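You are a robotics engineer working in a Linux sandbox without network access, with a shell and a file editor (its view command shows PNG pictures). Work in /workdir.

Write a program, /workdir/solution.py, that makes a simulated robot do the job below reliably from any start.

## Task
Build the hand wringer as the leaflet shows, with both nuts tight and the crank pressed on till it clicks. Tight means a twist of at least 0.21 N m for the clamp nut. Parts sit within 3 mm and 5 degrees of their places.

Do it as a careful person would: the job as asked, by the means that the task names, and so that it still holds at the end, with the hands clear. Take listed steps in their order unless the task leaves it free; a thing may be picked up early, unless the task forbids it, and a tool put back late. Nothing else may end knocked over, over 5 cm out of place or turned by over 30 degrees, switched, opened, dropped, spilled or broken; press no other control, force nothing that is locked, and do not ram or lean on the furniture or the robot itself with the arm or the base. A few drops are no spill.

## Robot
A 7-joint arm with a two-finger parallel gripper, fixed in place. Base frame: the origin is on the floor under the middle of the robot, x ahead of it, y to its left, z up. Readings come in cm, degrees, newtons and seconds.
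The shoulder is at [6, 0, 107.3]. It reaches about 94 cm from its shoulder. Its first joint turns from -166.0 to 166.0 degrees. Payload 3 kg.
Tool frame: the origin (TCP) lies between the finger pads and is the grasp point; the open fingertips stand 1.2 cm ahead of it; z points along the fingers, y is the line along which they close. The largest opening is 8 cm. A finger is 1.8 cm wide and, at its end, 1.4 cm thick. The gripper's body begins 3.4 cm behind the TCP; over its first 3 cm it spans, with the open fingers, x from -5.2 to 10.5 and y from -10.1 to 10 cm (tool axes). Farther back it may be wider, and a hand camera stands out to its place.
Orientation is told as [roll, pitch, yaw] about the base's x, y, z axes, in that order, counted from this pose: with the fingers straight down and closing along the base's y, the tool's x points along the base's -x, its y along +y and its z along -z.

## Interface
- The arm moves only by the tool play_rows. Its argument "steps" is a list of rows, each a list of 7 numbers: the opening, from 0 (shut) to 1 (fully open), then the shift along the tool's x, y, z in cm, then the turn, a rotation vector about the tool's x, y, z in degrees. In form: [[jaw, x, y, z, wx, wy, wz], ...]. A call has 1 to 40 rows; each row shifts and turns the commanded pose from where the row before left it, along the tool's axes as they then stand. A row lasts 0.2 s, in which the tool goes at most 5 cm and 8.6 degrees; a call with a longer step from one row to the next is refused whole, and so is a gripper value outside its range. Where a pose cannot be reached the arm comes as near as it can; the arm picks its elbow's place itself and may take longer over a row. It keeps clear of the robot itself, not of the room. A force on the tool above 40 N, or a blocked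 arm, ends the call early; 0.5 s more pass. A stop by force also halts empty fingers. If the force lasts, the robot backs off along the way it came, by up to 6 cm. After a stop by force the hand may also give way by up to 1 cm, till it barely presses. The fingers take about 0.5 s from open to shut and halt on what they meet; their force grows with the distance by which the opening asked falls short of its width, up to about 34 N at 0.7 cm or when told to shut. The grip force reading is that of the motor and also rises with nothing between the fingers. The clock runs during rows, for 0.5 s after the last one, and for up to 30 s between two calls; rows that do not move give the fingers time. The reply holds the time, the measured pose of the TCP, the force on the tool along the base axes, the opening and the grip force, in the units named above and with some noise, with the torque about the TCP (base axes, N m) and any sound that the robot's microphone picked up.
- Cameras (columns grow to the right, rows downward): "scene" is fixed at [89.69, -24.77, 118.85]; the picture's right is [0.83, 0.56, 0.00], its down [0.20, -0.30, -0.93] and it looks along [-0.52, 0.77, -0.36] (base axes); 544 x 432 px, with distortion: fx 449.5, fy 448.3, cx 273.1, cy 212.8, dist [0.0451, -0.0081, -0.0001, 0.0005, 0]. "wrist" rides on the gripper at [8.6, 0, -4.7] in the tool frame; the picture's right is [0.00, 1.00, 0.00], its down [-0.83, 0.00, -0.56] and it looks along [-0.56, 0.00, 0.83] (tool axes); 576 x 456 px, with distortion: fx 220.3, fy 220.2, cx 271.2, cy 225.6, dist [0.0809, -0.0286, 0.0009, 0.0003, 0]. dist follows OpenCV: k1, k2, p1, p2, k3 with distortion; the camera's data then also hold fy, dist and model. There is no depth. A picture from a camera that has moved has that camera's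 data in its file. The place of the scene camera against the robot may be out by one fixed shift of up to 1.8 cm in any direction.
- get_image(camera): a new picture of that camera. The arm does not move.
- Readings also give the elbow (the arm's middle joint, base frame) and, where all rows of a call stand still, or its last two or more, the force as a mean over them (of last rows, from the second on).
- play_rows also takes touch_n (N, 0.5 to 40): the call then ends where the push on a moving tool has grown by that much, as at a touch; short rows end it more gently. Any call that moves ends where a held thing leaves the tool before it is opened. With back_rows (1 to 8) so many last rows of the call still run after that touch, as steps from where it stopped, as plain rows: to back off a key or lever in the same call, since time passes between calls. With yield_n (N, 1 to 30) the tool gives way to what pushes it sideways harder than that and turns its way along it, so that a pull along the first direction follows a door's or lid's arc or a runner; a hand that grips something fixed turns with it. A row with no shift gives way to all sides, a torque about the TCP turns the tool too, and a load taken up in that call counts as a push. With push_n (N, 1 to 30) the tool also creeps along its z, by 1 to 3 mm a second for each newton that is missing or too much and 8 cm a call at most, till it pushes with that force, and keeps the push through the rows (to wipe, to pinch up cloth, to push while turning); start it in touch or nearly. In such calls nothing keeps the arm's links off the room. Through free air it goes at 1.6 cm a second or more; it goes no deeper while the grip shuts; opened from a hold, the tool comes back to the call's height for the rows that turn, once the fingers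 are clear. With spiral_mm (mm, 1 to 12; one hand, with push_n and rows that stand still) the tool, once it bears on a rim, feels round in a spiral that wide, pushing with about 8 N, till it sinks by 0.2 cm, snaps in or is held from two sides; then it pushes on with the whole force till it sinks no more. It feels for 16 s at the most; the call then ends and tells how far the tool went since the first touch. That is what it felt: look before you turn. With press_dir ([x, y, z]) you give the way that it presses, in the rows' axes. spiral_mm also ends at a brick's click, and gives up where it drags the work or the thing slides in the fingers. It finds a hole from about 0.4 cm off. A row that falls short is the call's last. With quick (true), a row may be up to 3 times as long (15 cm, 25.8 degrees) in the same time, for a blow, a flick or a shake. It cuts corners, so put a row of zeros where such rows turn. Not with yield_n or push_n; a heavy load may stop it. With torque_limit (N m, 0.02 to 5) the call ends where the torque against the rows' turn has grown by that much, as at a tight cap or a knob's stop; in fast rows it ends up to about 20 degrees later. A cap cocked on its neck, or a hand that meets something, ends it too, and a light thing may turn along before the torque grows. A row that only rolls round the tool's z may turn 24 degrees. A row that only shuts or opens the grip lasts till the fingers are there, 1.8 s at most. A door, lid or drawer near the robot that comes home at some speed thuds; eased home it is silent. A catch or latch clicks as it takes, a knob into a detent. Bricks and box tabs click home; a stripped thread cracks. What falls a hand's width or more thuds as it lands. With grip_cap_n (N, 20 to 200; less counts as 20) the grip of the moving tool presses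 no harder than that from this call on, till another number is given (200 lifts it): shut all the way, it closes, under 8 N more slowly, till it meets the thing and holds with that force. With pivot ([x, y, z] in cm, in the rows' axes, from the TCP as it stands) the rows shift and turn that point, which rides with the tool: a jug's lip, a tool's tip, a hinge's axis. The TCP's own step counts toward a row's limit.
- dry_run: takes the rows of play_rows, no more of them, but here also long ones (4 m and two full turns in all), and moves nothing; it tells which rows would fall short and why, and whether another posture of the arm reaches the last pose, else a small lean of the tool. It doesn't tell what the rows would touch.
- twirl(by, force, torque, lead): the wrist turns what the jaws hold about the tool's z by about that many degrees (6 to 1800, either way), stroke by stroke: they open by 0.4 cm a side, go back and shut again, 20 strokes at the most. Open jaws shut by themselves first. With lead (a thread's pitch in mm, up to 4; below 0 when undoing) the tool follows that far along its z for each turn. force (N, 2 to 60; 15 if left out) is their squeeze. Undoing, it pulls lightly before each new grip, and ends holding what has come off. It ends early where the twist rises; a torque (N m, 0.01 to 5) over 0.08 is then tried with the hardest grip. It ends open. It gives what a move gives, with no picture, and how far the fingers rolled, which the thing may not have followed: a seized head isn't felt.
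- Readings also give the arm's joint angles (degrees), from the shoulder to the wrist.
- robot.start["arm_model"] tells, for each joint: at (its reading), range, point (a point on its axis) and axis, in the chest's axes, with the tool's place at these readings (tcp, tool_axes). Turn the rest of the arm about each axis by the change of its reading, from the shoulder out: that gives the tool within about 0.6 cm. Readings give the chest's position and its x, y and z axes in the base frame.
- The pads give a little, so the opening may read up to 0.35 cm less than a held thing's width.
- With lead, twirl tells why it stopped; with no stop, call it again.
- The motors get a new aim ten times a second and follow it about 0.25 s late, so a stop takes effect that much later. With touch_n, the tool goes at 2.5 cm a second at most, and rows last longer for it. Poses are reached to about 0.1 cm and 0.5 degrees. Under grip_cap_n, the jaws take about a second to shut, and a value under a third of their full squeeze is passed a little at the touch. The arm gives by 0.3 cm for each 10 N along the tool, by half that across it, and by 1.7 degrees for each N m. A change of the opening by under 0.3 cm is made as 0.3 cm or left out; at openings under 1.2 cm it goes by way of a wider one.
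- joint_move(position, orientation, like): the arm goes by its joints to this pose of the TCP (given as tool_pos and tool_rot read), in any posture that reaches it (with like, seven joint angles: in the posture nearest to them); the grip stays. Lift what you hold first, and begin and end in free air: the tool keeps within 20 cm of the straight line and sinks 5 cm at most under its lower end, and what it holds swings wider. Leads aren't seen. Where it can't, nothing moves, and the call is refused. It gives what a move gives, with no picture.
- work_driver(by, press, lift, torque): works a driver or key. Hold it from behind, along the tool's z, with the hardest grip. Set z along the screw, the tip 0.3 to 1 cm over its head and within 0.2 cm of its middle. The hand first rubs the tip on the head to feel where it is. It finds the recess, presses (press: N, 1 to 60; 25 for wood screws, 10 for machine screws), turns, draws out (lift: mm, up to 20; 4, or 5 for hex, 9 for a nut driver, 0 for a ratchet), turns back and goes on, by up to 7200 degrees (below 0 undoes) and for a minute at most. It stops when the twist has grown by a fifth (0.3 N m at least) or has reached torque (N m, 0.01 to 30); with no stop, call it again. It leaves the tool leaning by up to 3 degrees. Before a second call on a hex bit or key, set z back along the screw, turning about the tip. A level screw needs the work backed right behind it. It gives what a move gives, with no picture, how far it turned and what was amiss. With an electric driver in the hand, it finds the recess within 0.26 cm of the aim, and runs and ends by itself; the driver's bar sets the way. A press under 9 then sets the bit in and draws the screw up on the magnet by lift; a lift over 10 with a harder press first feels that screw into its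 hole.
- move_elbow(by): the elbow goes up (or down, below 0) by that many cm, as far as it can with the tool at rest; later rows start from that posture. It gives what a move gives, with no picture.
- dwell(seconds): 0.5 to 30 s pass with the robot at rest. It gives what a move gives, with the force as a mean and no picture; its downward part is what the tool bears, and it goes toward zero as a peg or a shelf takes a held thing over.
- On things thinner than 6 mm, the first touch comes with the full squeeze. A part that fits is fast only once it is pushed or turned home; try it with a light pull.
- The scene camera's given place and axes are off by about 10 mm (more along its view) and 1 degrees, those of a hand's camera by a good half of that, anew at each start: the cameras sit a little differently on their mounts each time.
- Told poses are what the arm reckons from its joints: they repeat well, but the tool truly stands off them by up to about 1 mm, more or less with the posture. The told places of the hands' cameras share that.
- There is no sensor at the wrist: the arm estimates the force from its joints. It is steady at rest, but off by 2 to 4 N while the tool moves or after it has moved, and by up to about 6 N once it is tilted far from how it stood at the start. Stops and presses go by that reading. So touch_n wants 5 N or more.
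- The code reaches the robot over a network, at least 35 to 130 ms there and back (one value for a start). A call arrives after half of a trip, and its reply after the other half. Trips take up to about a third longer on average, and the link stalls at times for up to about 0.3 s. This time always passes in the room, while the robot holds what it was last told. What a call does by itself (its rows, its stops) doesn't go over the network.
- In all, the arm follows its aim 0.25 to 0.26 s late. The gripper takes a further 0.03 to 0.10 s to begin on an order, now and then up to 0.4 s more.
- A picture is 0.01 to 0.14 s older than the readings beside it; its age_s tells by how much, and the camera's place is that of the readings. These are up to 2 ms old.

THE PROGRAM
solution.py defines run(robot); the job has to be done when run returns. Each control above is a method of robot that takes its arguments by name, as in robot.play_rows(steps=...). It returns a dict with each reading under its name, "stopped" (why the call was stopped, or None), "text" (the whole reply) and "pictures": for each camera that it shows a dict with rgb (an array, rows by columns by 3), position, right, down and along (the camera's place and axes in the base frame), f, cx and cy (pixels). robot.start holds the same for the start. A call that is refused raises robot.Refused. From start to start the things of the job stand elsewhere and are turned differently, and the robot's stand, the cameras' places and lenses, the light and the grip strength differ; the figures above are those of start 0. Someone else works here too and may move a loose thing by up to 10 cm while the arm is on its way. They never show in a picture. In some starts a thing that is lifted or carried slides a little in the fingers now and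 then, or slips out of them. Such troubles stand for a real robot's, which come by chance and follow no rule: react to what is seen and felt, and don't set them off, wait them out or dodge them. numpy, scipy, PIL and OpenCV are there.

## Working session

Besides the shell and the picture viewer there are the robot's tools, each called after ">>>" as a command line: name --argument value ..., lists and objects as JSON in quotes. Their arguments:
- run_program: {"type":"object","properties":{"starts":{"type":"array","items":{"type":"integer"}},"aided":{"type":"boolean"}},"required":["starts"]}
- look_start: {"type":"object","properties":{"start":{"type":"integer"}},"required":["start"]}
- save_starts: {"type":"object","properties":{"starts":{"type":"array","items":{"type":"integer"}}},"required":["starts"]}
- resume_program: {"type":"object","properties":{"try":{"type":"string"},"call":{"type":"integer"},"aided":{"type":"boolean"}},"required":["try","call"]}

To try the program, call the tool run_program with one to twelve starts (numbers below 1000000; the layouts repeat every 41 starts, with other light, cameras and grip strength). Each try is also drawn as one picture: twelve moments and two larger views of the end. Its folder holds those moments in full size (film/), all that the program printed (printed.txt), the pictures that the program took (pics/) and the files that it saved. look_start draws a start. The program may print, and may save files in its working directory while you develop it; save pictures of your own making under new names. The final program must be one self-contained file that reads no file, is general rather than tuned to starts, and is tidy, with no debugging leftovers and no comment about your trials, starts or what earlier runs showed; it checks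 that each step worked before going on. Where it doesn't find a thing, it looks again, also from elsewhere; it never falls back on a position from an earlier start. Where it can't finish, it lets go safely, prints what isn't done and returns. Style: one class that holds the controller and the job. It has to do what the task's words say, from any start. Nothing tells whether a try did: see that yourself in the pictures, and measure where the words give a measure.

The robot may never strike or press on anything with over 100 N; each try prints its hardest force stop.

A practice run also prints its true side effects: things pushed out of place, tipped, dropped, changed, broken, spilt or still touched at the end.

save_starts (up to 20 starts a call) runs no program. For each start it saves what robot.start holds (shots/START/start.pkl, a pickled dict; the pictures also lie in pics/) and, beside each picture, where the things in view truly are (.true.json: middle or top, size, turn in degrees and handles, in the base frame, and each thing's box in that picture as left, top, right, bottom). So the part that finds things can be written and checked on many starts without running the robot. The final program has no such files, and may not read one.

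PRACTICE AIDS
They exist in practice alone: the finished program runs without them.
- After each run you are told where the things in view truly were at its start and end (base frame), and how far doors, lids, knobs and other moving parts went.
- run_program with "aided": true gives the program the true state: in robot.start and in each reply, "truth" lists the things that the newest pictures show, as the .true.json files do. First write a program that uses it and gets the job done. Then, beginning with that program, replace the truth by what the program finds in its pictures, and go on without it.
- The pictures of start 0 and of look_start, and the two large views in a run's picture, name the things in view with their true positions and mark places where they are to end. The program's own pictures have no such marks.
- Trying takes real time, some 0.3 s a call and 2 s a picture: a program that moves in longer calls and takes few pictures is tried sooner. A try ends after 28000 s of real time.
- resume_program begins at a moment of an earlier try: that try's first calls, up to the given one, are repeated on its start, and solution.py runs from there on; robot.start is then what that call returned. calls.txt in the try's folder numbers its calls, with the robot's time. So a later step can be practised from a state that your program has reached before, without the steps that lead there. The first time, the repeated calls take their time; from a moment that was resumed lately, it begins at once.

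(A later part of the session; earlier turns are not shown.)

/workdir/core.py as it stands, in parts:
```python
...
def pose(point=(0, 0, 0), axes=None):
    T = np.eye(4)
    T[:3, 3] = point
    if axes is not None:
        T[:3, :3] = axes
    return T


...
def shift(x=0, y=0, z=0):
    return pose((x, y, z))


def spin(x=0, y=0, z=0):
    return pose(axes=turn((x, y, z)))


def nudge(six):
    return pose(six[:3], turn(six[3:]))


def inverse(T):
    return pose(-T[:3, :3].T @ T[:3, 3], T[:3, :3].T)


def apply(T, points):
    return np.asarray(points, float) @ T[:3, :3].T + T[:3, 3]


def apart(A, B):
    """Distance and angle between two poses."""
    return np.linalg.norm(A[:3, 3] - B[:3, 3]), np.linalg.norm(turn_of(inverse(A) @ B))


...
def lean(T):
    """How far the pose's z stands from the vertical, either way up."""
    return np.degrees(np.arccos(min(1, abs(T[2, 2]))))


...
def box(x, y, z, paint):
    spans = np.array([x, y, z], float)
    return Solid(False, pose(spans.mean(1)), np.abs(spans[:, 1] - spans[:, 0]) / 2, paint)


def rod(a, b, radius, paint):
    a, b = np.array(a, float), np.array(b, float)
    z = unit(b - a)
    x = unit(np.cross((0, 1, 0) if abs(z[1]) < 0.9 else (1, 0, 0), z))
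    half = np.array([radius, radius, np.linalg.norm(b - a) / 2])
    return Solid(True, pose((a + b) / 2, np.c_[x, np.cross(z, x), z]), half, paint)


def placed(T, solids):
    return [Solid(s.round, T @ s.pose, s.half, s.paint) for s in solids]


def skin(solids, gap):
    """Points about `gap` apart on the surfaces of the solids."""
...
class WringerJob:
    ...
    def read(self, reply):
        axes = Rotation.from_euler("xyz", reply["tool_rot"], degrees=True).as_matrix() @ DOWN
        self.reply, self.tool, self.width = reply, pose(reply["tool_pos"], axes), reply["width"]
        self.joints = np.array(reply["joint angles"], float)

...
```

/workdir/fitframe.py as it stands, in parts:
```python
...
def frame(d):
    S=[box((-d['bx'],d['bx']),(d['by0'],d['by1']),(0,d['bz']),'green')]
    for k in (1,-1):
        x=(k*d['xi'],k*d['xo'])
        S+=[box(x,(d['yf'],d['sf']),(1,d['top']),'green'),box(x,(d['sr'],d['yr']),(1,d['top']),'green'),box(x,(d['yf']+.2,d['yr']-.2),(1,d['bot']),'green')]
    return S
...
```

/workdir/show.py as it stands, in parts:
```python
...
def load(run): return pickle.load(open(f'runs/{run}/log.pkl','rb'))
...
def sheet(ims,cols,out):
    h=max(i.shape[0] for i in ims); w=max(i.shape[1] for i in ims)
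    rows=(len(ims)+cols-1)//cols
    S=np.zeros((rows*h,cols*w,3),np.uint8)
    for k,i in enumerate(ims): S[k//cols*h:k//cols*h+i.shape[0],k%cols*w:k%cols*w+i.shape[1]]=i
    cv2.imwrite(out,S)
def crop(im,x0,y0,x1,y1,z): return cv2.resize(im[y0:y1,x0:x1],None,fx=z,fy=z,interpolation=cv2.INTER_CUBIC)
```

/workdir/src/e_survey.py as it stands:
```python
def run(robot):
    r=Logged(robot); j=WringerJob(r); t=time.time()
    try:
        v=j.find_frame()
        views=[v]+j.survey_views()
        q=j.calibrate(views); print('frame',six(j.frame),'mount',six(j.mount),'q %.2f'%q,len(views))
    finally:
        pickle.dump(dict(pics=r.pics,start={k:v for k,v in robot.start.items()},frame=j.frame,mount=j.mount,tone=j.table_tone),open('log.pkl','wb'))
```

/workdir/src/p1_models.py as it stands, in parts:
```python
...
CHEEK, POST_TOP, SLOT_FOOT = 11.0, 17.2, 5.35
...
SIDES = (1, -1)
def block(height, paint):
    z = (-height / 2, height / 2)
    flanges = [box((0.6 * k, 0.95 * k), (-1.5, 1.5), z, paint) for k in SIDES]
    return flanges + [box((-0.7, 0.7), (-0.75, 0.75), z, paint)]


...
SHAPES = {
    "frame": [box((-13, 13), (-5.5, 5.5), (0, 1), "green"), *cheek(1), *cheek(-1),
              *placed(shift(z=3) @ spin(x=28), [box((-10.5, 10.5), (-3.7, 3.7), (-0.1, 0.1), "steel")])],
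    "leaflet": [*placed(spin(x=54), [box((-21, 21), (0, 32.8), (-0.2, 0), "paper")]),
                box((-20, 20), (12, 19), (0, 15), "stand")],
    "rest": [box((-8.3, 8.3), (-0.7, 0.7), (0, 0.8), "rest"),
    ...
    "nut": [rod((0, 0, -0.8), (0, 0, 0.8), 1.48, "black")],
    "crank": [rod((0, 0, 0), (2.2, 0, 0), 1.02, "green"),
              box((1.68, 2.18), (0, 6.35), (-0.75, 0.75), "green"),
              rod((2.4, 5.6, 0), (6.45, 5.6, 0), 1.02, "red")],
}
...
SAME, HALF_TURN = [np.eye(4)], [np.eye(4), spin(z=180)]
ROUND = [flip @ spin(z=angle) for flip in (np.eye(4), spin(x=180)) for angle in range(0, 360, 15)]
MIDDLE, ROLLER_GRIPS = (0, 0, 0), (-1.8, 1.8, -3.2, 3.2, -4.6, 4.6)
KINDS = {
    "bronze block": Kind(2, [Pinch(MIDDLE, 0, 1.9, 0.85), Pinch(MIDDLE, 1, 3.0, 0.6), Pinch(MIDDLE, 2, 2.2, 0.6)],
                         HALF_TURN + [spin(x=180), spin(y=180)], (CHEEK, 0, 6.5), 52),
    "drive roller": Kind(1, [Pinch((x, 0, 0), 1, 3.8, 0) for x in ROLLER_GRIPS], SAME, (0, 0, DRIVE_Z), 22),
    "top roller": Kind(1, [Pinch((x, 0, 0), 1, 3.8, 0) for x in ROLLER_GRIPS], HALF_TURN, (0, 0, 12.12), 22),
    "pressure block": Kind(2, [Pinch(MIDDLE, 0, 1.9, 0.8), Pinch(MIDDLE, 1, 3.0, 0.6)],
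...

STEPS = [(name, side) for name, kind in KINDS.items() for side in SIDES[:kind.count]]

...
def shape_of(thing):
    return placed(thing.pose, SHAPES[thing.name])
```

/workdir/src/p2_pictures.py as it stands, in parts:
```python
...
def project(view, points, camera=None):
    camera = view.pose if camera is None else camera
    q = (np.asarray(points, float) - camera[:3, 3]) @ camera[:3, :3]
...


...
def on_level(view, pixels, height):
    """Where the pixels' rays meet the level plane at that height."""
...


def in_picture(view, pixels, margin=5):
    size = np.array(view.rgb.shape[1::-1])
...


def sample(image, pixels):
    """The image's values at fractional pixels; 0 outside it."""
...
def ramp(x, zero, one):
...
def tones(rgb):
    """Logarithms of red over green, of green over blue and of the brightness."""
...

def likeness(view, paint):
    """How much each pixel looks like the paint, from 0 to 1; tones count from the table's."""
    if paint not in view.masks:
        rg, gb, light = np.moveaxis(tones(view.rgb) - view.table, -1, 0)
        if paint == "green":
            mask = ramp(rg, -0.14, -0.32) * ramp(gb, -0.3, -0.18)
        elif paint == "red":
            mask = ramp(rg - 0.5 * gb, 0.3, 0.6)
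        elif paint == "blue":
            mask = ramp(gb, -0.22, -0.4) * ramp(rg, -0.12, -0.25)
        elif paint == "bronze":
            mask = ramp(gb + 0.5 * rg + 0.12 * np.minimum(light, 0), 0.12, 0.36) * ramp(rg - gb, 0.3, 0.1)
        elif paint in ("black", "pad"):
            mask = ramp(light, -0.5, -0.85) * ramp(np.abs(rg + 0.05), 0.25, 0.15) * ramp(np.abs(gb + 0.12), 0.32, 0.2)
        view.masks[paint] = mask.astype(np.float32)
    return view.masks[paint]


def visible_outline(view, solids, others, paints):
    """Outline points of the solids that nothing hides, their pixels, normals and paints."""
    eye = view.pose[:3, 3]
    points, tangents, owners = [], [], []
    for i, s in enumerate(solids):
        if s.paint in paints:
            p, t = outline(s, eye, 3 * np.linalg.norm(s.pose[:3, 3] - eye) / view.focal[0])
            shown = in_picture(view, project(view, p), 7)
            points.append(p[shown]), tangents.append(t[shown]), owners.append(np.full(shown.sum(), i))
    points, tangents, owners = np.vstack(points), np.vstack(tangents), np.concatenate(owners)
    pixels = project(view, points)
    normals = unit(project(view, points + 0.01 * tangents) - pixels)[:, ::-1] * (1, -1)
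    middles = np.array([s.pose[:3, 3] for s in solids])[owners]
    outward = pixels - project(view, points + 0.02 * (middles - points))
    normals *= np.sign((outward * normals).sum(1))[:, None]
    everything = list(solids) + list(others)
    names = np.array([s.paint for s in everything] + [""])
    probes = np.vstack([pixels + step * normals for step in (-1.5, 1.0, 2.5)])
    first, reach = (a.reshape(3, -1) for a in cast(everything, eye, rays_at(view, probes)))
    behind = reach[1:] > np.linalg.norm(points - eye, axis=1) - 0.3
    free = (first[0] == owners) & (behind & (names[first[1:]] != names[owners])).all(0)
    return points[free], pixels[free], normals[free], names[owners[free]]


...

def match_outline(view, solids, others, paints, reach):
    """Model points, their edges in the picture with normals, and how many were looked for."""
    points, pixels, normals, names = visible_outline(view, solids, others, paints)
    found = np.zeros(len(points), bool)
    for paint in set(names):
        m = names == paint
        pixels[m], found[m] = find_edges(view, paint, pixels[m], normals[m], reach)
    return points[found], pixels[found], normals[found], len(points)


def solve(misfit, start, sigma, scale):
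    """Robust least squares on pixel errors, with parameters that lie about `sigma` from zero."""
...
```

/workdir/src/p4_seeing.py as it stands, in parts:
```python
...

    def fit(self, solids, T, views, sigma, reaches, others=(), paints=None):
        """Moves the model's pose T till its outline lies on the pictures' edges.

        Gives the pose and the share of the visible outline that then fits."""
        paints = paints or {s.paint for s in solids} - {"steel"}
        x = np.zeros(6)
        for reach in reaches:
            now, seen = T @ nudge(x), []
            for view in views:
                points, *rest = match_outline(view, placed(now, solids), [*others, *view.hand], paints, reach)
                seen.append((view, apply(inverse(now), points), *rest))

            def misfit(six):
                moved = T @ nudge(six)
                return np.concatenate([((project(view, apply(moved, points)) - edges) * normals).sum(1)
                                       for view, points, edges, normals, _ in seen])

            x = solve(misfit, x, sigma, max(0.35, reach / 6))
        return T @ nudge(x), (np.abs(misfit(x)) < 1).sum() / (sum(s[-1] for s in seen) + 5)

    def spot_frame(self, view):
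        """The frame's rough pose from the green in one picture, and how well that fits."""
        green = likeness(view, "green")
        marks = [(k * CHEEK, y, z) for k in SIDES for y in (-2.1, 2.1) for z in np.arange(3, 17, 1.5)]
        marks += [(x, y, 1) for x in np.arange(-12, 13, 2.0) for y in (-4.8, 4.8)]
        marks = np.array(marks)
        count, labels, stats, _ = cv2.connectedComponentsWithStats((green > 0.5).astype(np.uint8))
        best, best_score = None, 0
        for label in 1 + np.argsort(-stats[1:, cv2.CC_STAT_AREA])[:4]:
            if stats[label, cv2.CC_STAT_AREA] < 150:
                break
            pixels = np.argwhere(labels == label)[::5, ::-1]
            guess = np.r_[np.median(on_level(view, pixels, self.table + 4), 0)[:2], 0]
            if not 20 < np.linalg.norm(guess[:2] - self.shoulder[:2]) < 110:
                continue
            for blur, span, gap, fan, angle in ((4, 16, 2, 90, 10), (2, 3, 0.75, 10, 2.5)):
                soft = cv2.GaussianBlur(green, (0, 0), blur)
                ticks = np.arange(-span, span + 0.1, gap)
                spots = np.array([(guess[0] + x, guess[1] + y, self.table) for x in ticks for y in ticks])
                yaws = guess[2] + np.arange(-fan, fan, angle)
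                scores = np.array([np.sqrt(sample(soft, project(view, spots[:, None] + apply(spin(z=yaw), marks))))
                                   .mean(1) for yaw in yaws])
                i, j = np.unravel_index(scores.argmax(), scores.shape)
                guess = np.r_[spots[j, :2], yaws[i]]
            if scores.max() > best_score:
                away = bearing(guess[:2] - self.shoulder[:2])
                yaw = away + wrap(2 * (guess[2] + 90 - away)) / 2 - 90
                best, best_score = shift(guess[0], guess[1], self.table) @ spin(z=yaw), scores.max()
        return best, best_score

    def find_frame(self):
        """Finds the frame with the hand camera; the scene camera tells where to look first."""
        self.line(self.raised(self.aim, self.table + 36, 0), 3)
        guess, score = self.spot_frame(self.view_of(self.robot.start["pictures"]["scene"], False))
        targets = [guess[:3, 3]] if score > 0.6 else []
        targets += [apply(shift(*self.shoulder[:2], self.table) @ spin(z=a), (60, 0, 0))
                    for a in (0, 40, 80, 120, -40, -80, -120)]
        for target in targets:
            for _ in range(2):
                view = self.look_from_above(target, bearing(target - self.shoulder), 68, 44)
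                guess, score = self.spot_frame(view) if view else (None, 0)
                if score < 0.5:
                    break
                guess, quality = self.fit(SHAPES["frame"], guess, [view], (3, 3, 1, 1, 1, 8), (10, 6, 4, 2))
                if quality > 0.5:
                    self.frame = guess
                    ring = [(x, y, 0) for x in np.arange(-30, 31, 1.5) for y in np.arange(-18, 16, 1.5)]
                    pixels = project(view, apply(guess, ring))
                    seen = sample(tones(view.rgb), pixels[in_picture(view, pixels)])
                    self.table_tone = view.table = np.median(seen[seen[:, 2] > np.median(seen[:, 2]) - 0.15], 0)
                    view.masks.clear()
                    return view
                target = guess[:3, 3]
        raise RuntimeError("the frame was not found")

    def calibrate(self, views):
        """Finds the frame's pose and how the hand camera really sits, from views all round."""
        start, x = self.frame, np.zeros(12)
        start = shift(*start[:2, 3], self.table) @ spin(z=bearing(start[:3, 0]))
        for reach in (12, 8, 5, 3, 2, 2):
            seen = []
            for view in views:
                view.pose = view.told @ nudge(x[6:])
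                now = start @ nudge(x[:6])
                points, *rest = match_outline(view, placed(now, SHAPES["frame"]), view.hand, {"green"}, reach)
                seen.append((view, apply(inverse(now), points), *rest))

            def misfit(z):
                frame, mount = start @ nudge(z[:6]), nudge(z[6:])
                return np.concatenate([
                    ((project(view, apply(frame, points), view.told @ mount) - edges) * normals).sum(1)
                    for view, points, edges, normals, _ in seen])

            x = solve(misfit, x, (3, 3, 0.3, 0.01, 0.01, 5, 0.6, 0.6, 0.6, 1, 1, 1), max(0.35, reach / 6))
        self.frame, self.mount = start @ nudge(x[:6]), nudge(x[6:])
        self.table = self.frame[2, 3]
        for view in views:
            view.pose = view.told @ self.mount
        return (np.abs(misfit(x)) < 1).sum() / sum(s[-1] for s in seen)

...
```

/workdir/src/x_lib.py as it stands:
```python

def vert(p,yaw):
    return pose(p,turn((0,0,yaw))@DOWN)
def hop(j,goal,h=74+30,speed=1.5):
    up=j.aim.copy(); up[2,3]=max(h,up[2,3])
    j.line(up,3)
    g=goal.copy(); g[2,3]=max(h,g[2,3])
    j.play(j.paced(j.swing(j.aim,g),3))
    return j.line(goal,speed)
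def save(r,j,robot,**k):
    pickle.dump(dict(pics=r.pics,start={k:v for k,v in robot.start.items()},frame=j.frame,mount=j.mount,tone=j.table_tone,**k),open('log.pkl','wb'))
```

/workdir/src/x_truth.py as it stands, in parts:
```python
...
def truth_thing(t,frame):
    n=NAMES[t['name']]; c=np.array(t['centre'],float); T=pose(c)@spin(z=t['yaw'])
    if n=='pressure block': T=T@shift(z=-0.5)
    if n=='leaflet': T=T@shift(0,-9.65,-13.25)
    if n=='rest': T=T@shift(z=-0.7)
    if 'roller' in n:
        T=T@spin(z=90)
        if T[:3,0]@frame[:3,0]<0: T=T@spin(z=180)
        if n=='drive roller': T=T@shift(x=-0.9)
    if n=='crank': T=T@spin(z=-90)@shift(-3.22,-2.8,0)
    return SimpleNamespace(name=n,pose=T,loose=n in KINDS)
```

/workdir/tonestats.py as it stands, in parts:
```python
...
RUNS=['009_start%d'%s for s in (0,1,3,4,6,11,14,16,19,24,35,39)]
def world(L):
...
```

View /tmp/a.png

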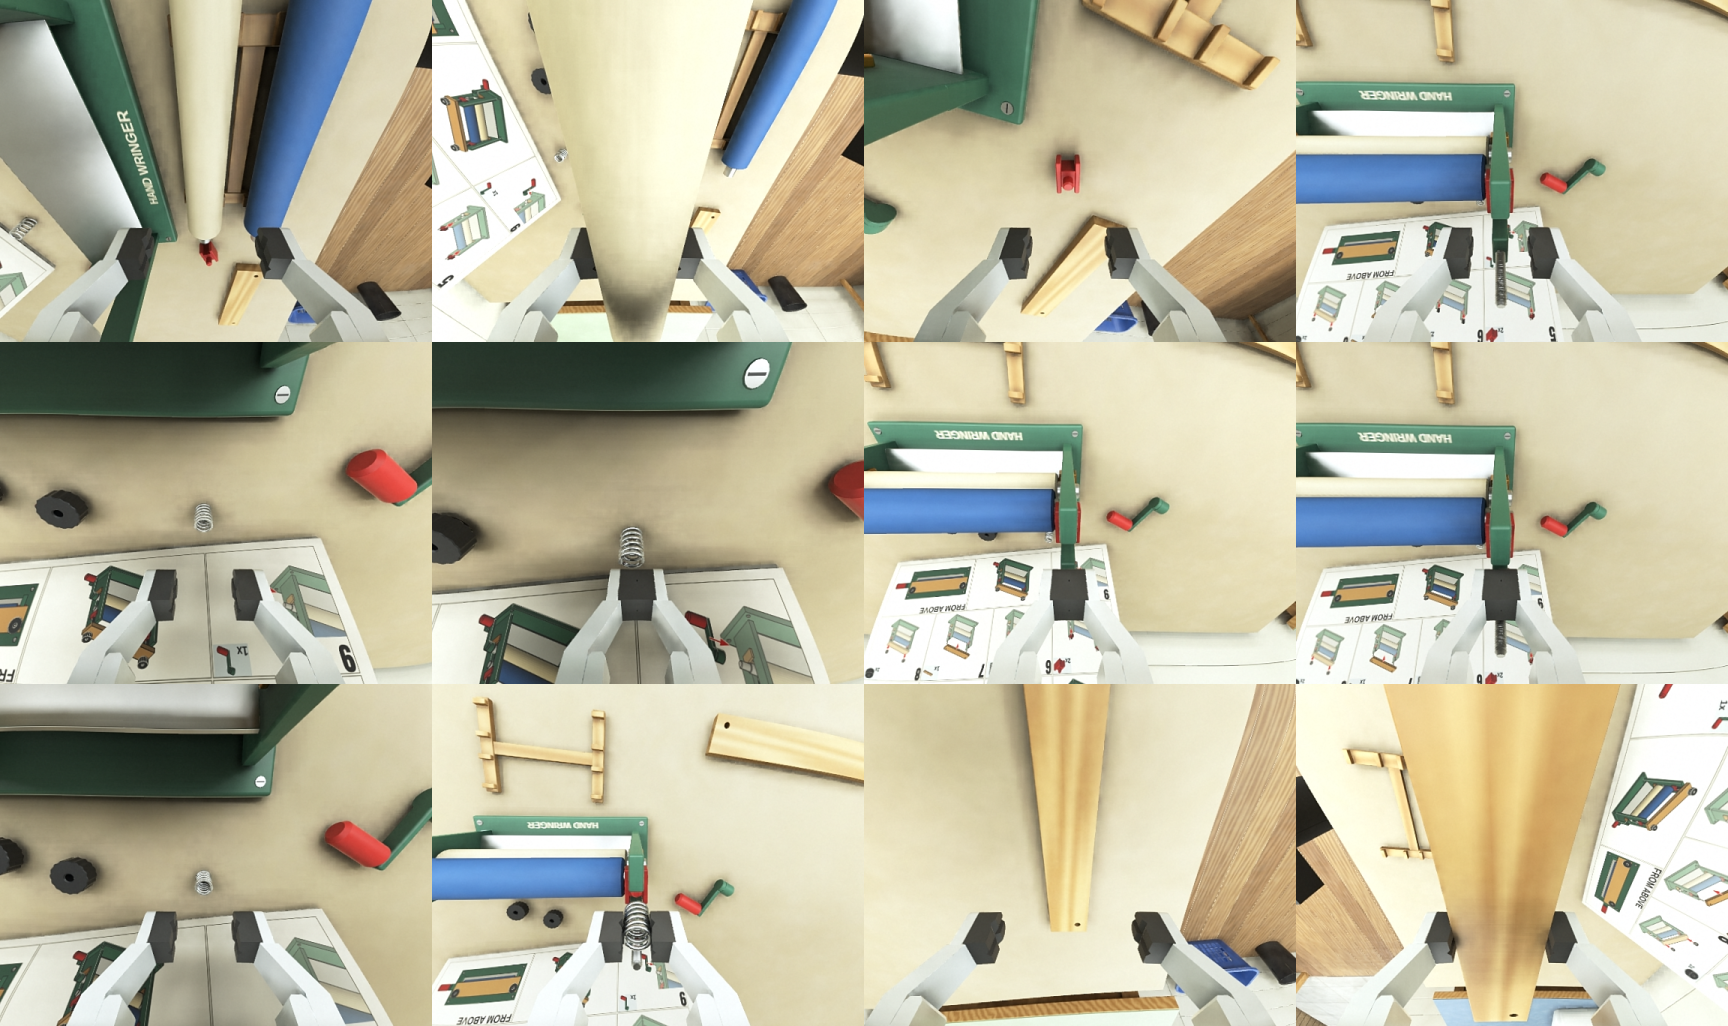

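```bash
cd /workdir; cp -r src src_old2; python3 - <<'EOF'
import re
p=open('src/p2_pictures.py').read()
a=p.index('def likeness'); b=p.index('def visible_outline')
p=p[:a]+'''def greyness(rg, gb, zero, one):
    return ramp(gb + 0.5 * rg, zero, one) * ramp(rg, -0.24, -0.15) * ramp(rg, 0.2, 0.1)


# How much a pixel looks like each paint, from 0 to 1, by its tones counted from the table's.
PAINTS = {
    "green": lambda rg, gb, light: ramp(rg, -0.14, -0.32) * ramp(gb, -0.3, -0.18),
    "red": lambda rg, gb, light: ramp(rg - 0.5 * gb, 0.3, 0.6),
    "blue": lambda rg, gb, light: ramp(gb, -0.22, -0.4) * ramp(rg, -0.12, -0.25),
    "bronze": lambda rg, gb, light: (ramp(gb + 0.5 * rg + 0.12 * np.minimum(light, 0), 0.12, 0.36)
                                     * ramp(rg - gb, 0.3, 0.1)),
    "black": lambda rg, gb, light: (ramp(light, -0.4, -0.75) * ramp(np.abs(rg + 0.05), 0.25, 0.15)
                                    * ramp(gb, 0.06, -0.02) * ramp(gb, -0.44, -0.32)),
    "wood": lambda rg, gb, light: ramp(rg + gb, 0.07, 0.17) * ramp(rg - gb, 0.35, 0.2),
    "cream": lambda rg, gb, light: greyness(rg, gb, -0.012, -0.05) * ramp(light, -0.7, -0.4),
    "steel": lambda rg, gb, light: greyness(rg, gb, -0.04, -0.1),
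    "wire": lambda rg, gb, light: greyness(rg, gb, -0.03, -0.08),
    "paper": lambda rg, gb, light: greyness(rg, gb, -0.04, -0.1),
}


def likeness(view, paint):
    if paint not in view.masks:
        view.masks[paint] = PAINTS[paint](*np.moveaxis(tones(view.rgb) - view.table, -1, 0)).astype(np.float32)
    return view.masks[paint]


def covered(view, solids):
    """The pixels that the solids cover, with a small rim."""
    mask = np.zeros(view.rgb.shape[:2], np.uint8)
    for s in solids:
        points = skin([s], 2.5)
        points = points[(points - view.pose[:3, 3]) @ view.pose[:3, 2] > 0.5]
        if len(points):
            cv2.fillConvexPoly(mask, cv2.convexHull(np.rint(project(view, points)).astype(np.int32)), 1)
    return cv2.dilate(mask, np.ones((5, 5))) > 0


def patches(view, paint, known):
    """The borders of the patches of that paint which neither the hand nor a known solid explains."""
    mask = ((likeness(view, paint) > 0.5) & ~covered(view, view.hand + known)).astype(np.uint8)
    mask = cv2.morphologyEx(mask, cv2.MORPH_CLOSE, np.ones((3, 3)))
    borders = cv2.findContours(mask, cv2.RETR_LIST, cv2.CHAIN_APPROX_NONE)[0]
    return [border[:, 0] for border in borders if cv2.contourArea(border, True) < -6]


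def filled(view, solids, poses):
    """For each pose, how well the picture shows the solids' paints where they would then be."""
    shares = []
    for paint in {s.paint for s in solids} & set(PAINTS):
        points = skin([s for s in solids if s.paint == paint], 0.8)
        pixels = project(view, [apply(T, points[::1 + len(points) // 90]) for T in poses])
        shares.append(sample(likeness(view, paint), pixels).mean(1))
    return np.mean(shares, 0)


'''+p[b:]
p=p.replace("def visible_outline(view, solids, others, paints):","def visible_outline(view, solids, others):").replace("if s.paint in paints:","if s.paint in PAINTS:")
p=p.replace("def match_outline(view, solids, others, paints, reach):","def match_outline(view, solids, others, reach):").replace("visible_outline(view, solids, others, paints)","visible_outline(view, solids, [*others, *view.hand])")
open('src/p2_pictures.py','w').write(p)

m=open('src/p1_models.py').read()
m=m.replace('(-0.1, 0.1), "steel")]','(-0.1, 0.1), "tray")]')
m=m.replace("return flanges + [box((-0.7, 0.7), (-0.75, 0.75), z, paint)]","return [box((-0.7, 0.7), (-0.75, 0.75), z, paint), *flanges]")
m=m.replace('''    "crank": [rod((0, 0, 0), (2.2, 0, 0), 1.02, "green"),
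              box((1.68, 2.18), (0, 6.35), (-0.75, 0.75), "green"),
              rod((2.4, 5.6, 0), (6.45, 5.6, 0), 1.02, "red")],''','''    "crank": [rod((2.4, 5.6, 0), (6.45, 5.6, 0), 1.02, "red"),
              box((1.68, 2.18), (0, 6.35), (-0.75, 0.75), "green"),
              rod((0, 0, 0), (2.2, 0, 0), 1.02, "green")],''')
m=m.replace('''STEPS = [''','''

def resting(name, *turns):
    """The ways in which the part can lie on the table, the usual one first."""
    ways = [spin(*way) for way in (MIDDLE, *turns)]
    return [shift(z=-min(map(lowest, placed(way, SHAPES[name])))) @ way for way in ways]


ON_END, ON_FACE, OVER = (90, 0, 0), (0, 90, 0), (180, 0, 0)
RESTING = {
    "top roller": [shift(z=2.7)] + resting("top roller"),
    "drive roller": [shift(z=2.7)] + resting("drive roller"),
    "beam": resting("beam"),
    "crank": resting("crank", OVER),
    "bronze block": resting("bronze block", ON_END, ON_FACE),
    "pressure block": resting("pressure block", ON_END, ON_FACE),
    "nut": resting("nut", ON_END),
    "spring": resting("spring", ON_END),
}
BEAM_HOLES = [(side * CHEEK, 1.09, 0.55) for side in SIDES]
STEPS = [''')
open('src/p1_models.py','w').write(m)

s=open('src/p4_seeing.py').read()
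a=s.index('    def fit('); b=s.index('    def spot_frame')
s=s[:a]+'''    def fit(self, solids, anchor, views, sigma, reaches, others=()):
        """The motion that lays the solids' outline on the pictures' edges, and the share that then fits.

        `sigma` tells how far the solids may be off along and about the anchor's axes."""
        def motion(six):
            return anchor @ nudge(six) @ inverse(anchor)

        def misfit(six):
            return np.concatenate([((project(view, apply(motion(six), points)) - edges) * normals).sum(1)
                                   for view, points, edges, normals, _ in seen])

        x = np.zeros(6)
        near = min(np.linalg.norm(view.pose[:3, 3] - anchor[:3, 3]) for view in views)
        slack = 0.7 + 0.06 * views[0].focal[0] / near
        for reach in reaches:
            matches = [match_outline(view, placed(motion(x), solids), others, reach) for view in views]
            seen = [(view, apply(inverse(motion(x)), m[0]), *m[1:]) for view, m in zip(views, matches)]
            x = solve(misfit, x, sigma, max(0.4 * slack, reach / 6))
        return motion(x), (np.abs(misfit(x)) < slack).sum() / (sum(m[-1] for m in matches) + 8)

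'''+s[b:]
s=s.replace('''                guess, quality = self.fit(SHAPES["frame"], guess, [view], (3, 3, 1, 1, 1, 8), (10, 6, 4, 2))
''','''                motion, quality = self.fit(placed(guess, SHAPES["frame"]), guess, [view],
                                           (3, 3, 1, 1, 1, 8), (10, 6, 4, 2))
                guess = motion @ guess
''')
s=s.replace('SHAPES["frame"]), view.hand, {"green"}, reach)','SHAPES["frame"]), (), reach)')
s=s.replace("(3, 3, 0.3, 0.01, 0.01, 5,","(3, 3, 0.02, 0.01, 0.01, 5,")
s=s.rstrip('\n')+'''

    def solids_besides(self, *things):
        return [s for t in self.things if t.seen and all(t is not other for other in things) for s in shape_of(t)]

    def spot_leaflet(self, views):
        """The pose of the leaflet, which stands behind the frame."""
        rim = [(x, 0, 0, -1) for x in range(-20, 21, 4)] + [(21 * k, y, k, 0) for k in SIDES for y in range(2, 20, 3)]
        rim = np.array(rim, float)
        marks = [apply(spin(x=54), np.c_[rim[:, :2] + step * rim[:, 2:], 0 * rim[:, 0]]) for step in (-1.5, 1.5)]
        poses = np.array([self.frame @ shift(x, y) @ spin(z=yaw) for x in range(-24, 25, 2)
                          for y in np.arange(7, 36, 1.5) for yaw in range(-32, 33, 4)])
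        inner, outer = (np.einsum("nij,mj->nmi", poses[:, :3, :3], m) + poses[:, None, :3, 3] for m in marks)
        scores = 0
        for view in views:
            soft = cv2.GaussianBlur(likeness(view, "paper") * ~covered(view, view.hand), (0, 0), 2)
            table = (1 - soft) * ~covered(view, view.hand)
            scores += (sample(soft, project(view, inner)) * sample(table, project(view, outer))).sum(1)
        best = poses[scores.argmax()]
        motion, quality = self.fit(placed(best, SHAPES["leaflet"]), best, views, (3, 3, 0.01, 0.01, 0.01, 5),
                                   (12, 8, 4), self.solids_besides())
        return motion @ best, quality

    def settle(self, name, T, views, others, loose=1.0):
        """The pose of a part that lies about at T, and how well it fits the pictures."""
        anchor = pose(apply(T, SHAPES[name][0].pose[:3, 3]))
        motion, quality = self.fit(placed(T, SHAPES[name]), anchor, views,
                                   (loose, loose, 0.02, 0.05, 0.05, 15 * loose), (8, 5, 3, 3), others)
        T = motion @ T
        if name == "beam":
            ways = [T, T @ spin(z=180)]
            T = min(ways, key=lambda way: self.brightness(views, apply(way, BEAM_HOLES)) + 15 * (way is not T))
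        return T, quality

    @staticmethod
    def brightness(views, points):
        return sum(sample(view.rgb, pixels[in_picture(view, pixels)]).mean(-1).sum() - 150 * in_picture(view, pixels).sum()
                   for view in views for pixels in [project(view, points)])

    def spot(self, name, views, known, others):
        """The poses at which the pictures show a part of that name, the surest first."""
        solids = SHAPES[name]
        main, seeds = solids[0], []
        length = 2 * max(main.half.max(), 1.2)
        for view in views:
            for border in patches(view, main.paint, known):
                rim = on_level(view, border, self.table + RESTING[name][0][2, 3])
                middle, sides, yaw = cv2.minAreaRect(rim[:, :2].astype(np.float32))
                if 0.5 * length < max(sides) < length + 4 and np.linalg.norm(middle - self.frame[:2, 3]) < 58:
                    guesses = []
                    for way in RESTING[name]:
                        way = shift(*-apply(way, main.pose[:3, 3])[:2]) @ way
                        poses = [shift(*middle, self.table) @ spin(z=yaw + a) @ way for a in range(0, 360, 15)]
                        guesses.append(poses[filled(view, solids, poses).argmax()])
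                    shares = sorted(filled(other, solids, guesses).max() for other in views)
                    seeds.append((np.mean(shares[-3:]), np.array(middle), guesses))
        found, tried = [], []
        for share, middle, guesses in sorted(seeds, key=lambda seed: -seed[0]):
            if share > 0.3 and len(tried) < 6 and all(np.linalg.norm(middle - other) > 1.5 for other in tried):
                tried.append(middle)
                fits = [(*self.settle(name, T @ twist, views, others), 0.08 * (i > 0)) for i, T in enumerate(guesses)
                        for twist in (HALF_TURN if name == "drive roller" else SAME)]
                found.append(max(fits, key=lambda fit: fit[1] - fit[2])[:2])
        return sorted(found, key=lambda fit: -fit[1])
'''
open('src/p4_seeing.py','w').write(s)
EOF
sed -i 's/return SimpleNamespace(name=n,pose=T,loose=n in KINDS)/return SimpleNamespace(name=n,pose=T,loose=n in KINDS,seen=True)/' src/x_truth.py
./mk.sh x_lib.py x_truth.py e_survey.py
cat > spottest.py <<'EOF'
from tonestats import *
import time
def err(name,T,truth):
    c=[t for t in truth if t.name==name]
    if not c: return 'notruth'
    t=min(c,key=lambda t:np.linalg.norm(t.pose[:3,3]-T[:3,3]))
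    tw=KINDS[name].twins if name in KINDS else SAME
    a=min(apart(t.pose@w,T)[1] for w in tw) if tw is not ROUND else lean(T)
    return '%.2f/%.0f'%(np.linalg.norm(t.pose[:3,3]-T[:3,3]),a)
if __name__=='__main__':
  for run in sys.argv[1:] or RUNS:
    L=load(run); j=world(L); truth=j.things[1:]; t0=time.time()
    V=[view(j,l) for l in L['pics'][-6:]]; j.table=74; q=j.calibrate(V)
    j.things=[SimpleNamespace(name='frame',pose=j.frame,seen=True)]
    T,ql=j.spot_leaflet(V); out=['cal %.2f z%.2f leaf %s q%.2f'%(q,j.frame[2,3],err('leaflet',T,truth),ql)]
    j.things.append(SimpleNamespace(name='leaflet',pose=T,seen=True))
    for name in RESTING:
        S=j.solids_besides(); F=j.spot(name,V,S,S); n=KINDS[name].count
        out.append(name[:3]+' '+' '.join('%s q%.0f'%(err(name,T,truth),100*q) for T,q in F[:n])+(' (%.0f)'%(100*F[n][1]) if len(F)>n else ''))
        for T,q in F[:n]: j.things.append(SimpleNamespace(name=name,pose=T,seen=True))
        if name=='drive roller':
            a,b=j.things[-2].pose,j.things[-1].pose
            j.things.append(SimpleNamespace(name='rest',pose=pose(((a+b)[0,3]/2,(a+b)[1,3]/2,74),a[:3,:3]),seen=True))
    print(run[4:],'%.0fs'%(time.time()-t0),' | '.join(out),flush=True)
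EOF
(python3 spottest.py 009_start{0,1,3,4,6,11} > /tmp/o1 2>&1 &  python3 spottest.py 009_start{14,16,19,24,35,39} > /tmp/o2 2>&1; wait); cat /tmp/o1 /tmp/o2
```

```text
start0 9s cal 0.86 z74.01 leaf 0.25/0 q0.64 | top 0.14/1 q81 | dri 20.33/12 q7 (4) | bea 0.23/0 q84 (5) | cra 0.04/0 q81 (34) | bro 0.14/0 q54 0.06/0 q45 | pre 0.62/120 q39 0.27/66 q33 | nut 0.18/0 q63 0.12/0 q56 (5) | spr 0.18/0 q48 0.12/0 q46 (15)
start1 6s cal 0.87 z74.00 leaf 0.22/0 q0.59 | top 0.04/0 q83 | dri 0.03/0 q39 (20) | bea 0.06/0 q93 (5) | cra 0.16/0 q88 (31) | bro 0.06/2 q65 0.11/64 q24 | pre 0.12/0 q80 0.05/0 q75 | nut 0.05/0 q89 0.06/0 q87 (7) | spr 0.23/0 q56 0.15/0 q37 (4)
start3 12s cal 0.91 z74.04 leaf 0.32/0 q0.68 | top 0.09/0 q81 (59) | dri 0.07/0 q42 (19) | bea 0.08/0 q88 (35) | cra 0.15/1 q88 (37) | bro 0.15/1 q59 0.12/0 q58 | pre 0.12/1 q84 0.05/0 q67 | nut 0.09/0 q82 0.11/0 q79 (27) | spr 0.25/0 q58 0.09/0 q45 (6)
start4 9s cal 0.87 z74.00 leaf 0.44/0 q0.57 | top 0.02/0 q83 (61) | dri 1.84/180 q28 (5) | bea 0.08/0 q88 (71) | cra 0.11/1 q83 | bro 0.05/1 q63 0.06/1 q60 | pre 0.07/1 q62 0.16/1 q60 (58) | nut 0.06/0 q70 0.06/0 q67 | spr 22.75/90 q43 0.09/0 q43 (42)
start6 10s cal 0.87 z73.99 leaf 0.22/0 q0.55 | top 0.09/0 q81 | dri 35.40/137 q9 (4) | bea 0.10/0 q95 (66) | cra 0.23/0 q81 (14) | bro 0.06/1 q55 0.45/90 q31 (25) | pre 0.08/1 q69 0.40/71 q29 | nut 0.07/0 q76 0.06/0 q52 (48) | spr 0.12/0 q68 16.56/0 q16 (7)
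start11 10s cal 0.87 z74.01 leaf 0.29/0 q0.61 | top 0.05/0 q83 (53) | dri 2.08/0 q32 (27) | bea 0.11/0 q78 (5) | cra 0.17/0 q89 (46) | bro 0.49/90 q51 0.07/61 q32 | pre 0.03/0 q81 0.77/117 q36 | nut 0.06/0 q84 0.11/0 q78 (72) | spr 0.07/0 q54 0.11/0 q53 (37)
start14 6s cal 0.86 z74.00 leaf 0.46/0 q0.59 | top 0.13/0 q84 | dri  | bea 0.06/0 q93 (27) | cra 0.14/1 q76 (19) | bro 0.49/90 q52 0.10/3 q46 | pre 0.08/1 q58 0.09/65 q29 | nut 0.11/0 q85 0.03/0 q56 (36) | spr 0.15/0 q64 0.10/0 q59 (48)
start16 8s cal 0.90 z73.99 leaf 0.28/1 q0.62 | top 0.16/0 q85 | dri 56.87/133 q11 (6) | bea 0.13/0 q94 (30) | cra 0.21/0 q84 (35) | bro 0.13/61 q30 0.10/63 q27 | pre 0.11/0 q80 0.13/61 q31 | nut 0.02/0 q78 0.12/0 q55 (46) | spr 0.26/0 q49 0.19/0 q46 (29)
start19 11s cal 0.90 z74.01 leaf 0.35/0 q0.66 | top 0.09/0 q83 | dri 65.79/21 q39 (20) | bea 0.05/0 q91 (63) | cra 0.15/0 q87 (63) | bro 0.09/0 q64 0.55/120 q33 | pre 0.03/1 q77 0.10/1 q62 | nut 0.06/0 q77 0.07/0 q65 (27) | spr 0.06/0 q48 0.07/0 q46 (16)
start24 9s cal 0.88 z73.99 leaf 0.45/0 q0.65 | top 0.08/0 q81 | dri 53.17/80 q8 (3) | bea 0.16/0 q93 (93) | cra 0.02/0 q82 (26) | bro 0.08/0 q62 0.15/62 q32 | pre 0.14/0 q77 0.22/66 q39 | nut 0.10/0 q62 0.12/0 q62 (8) | spr 0.15/0 q46 0.16/0 q40 (28)
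start35 8s cal 0.83 z74.01 leaf 0.18/0 q0.66 | top 0.07/0 q81 | dri 64.61/45 q13 (12) | bea 0.06/0 q89 (62) | cra 0.19/1 q81 (28) | bro 0.13/0 q54 0.66/118 q26 | pre 0.02/2 q69 0.09/0 q53 | nut 0.11/0 q55 46.10/0 q34 (32) | spr 0.04/0 q60 0.09/0 q56 (27)
start39 10s cal 0.88 z74.01 leaf 0.58/0 q0.54 | top 0.07/0 q81 (53) | dri 1.40/0 q33 (22) | bea 0.15/0 q92 (66) | cra 0.23/0 q85 (32) | bro 0.05/1 q53 0.17/1 q40 (26) | pre 0.05/0 q56 0.67/118 q46 (25) | nut 0.08/0 q80 0.06/0 q78 | spr 0.14/0 q61 0.12/0 q51 (35)
```

```bash
cd /workdir; cat > /tmp/v.py <<'EOF'
import sys; sys.path.insert(0,'/workdir')
from tonestats import *
ims=[]
for s,k in ((0,-6),(6,-6),(14,-3),(16,-6),(19,-5),(24,-3)):
    L=load('009_start%d'%s); j=world(L); l=L['pics'][k]; v=view(j,l)
    t=[t for t in j.things if t.name=='drive roller'][0]; u=project(v,t.pose[:3,3]).astype(int); x0,y0=max(0,u[0]-110),max(0,u[1]-70)
    rg,gb,li=np.moveaxis(tones(v.rgb)-v.table,-1,0)
    g=lambda m: cv2.cvtColor((np.clip(m,0,1)*255).astype(np.uint8),cv2.COLOR_GRAY2BGR)
    ims+=[crop(i,x0,y0,x0+220,y0+140,1.8) for i in (img(l),g(likeness(v,'cream')),g(0.5+4*(gb+0.5*rg)),g(0.5+li))]
sheet(ims,4,'/tmp/a.png')
EOF
python3 /tmp/v.py
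```

```text
(no output)
```

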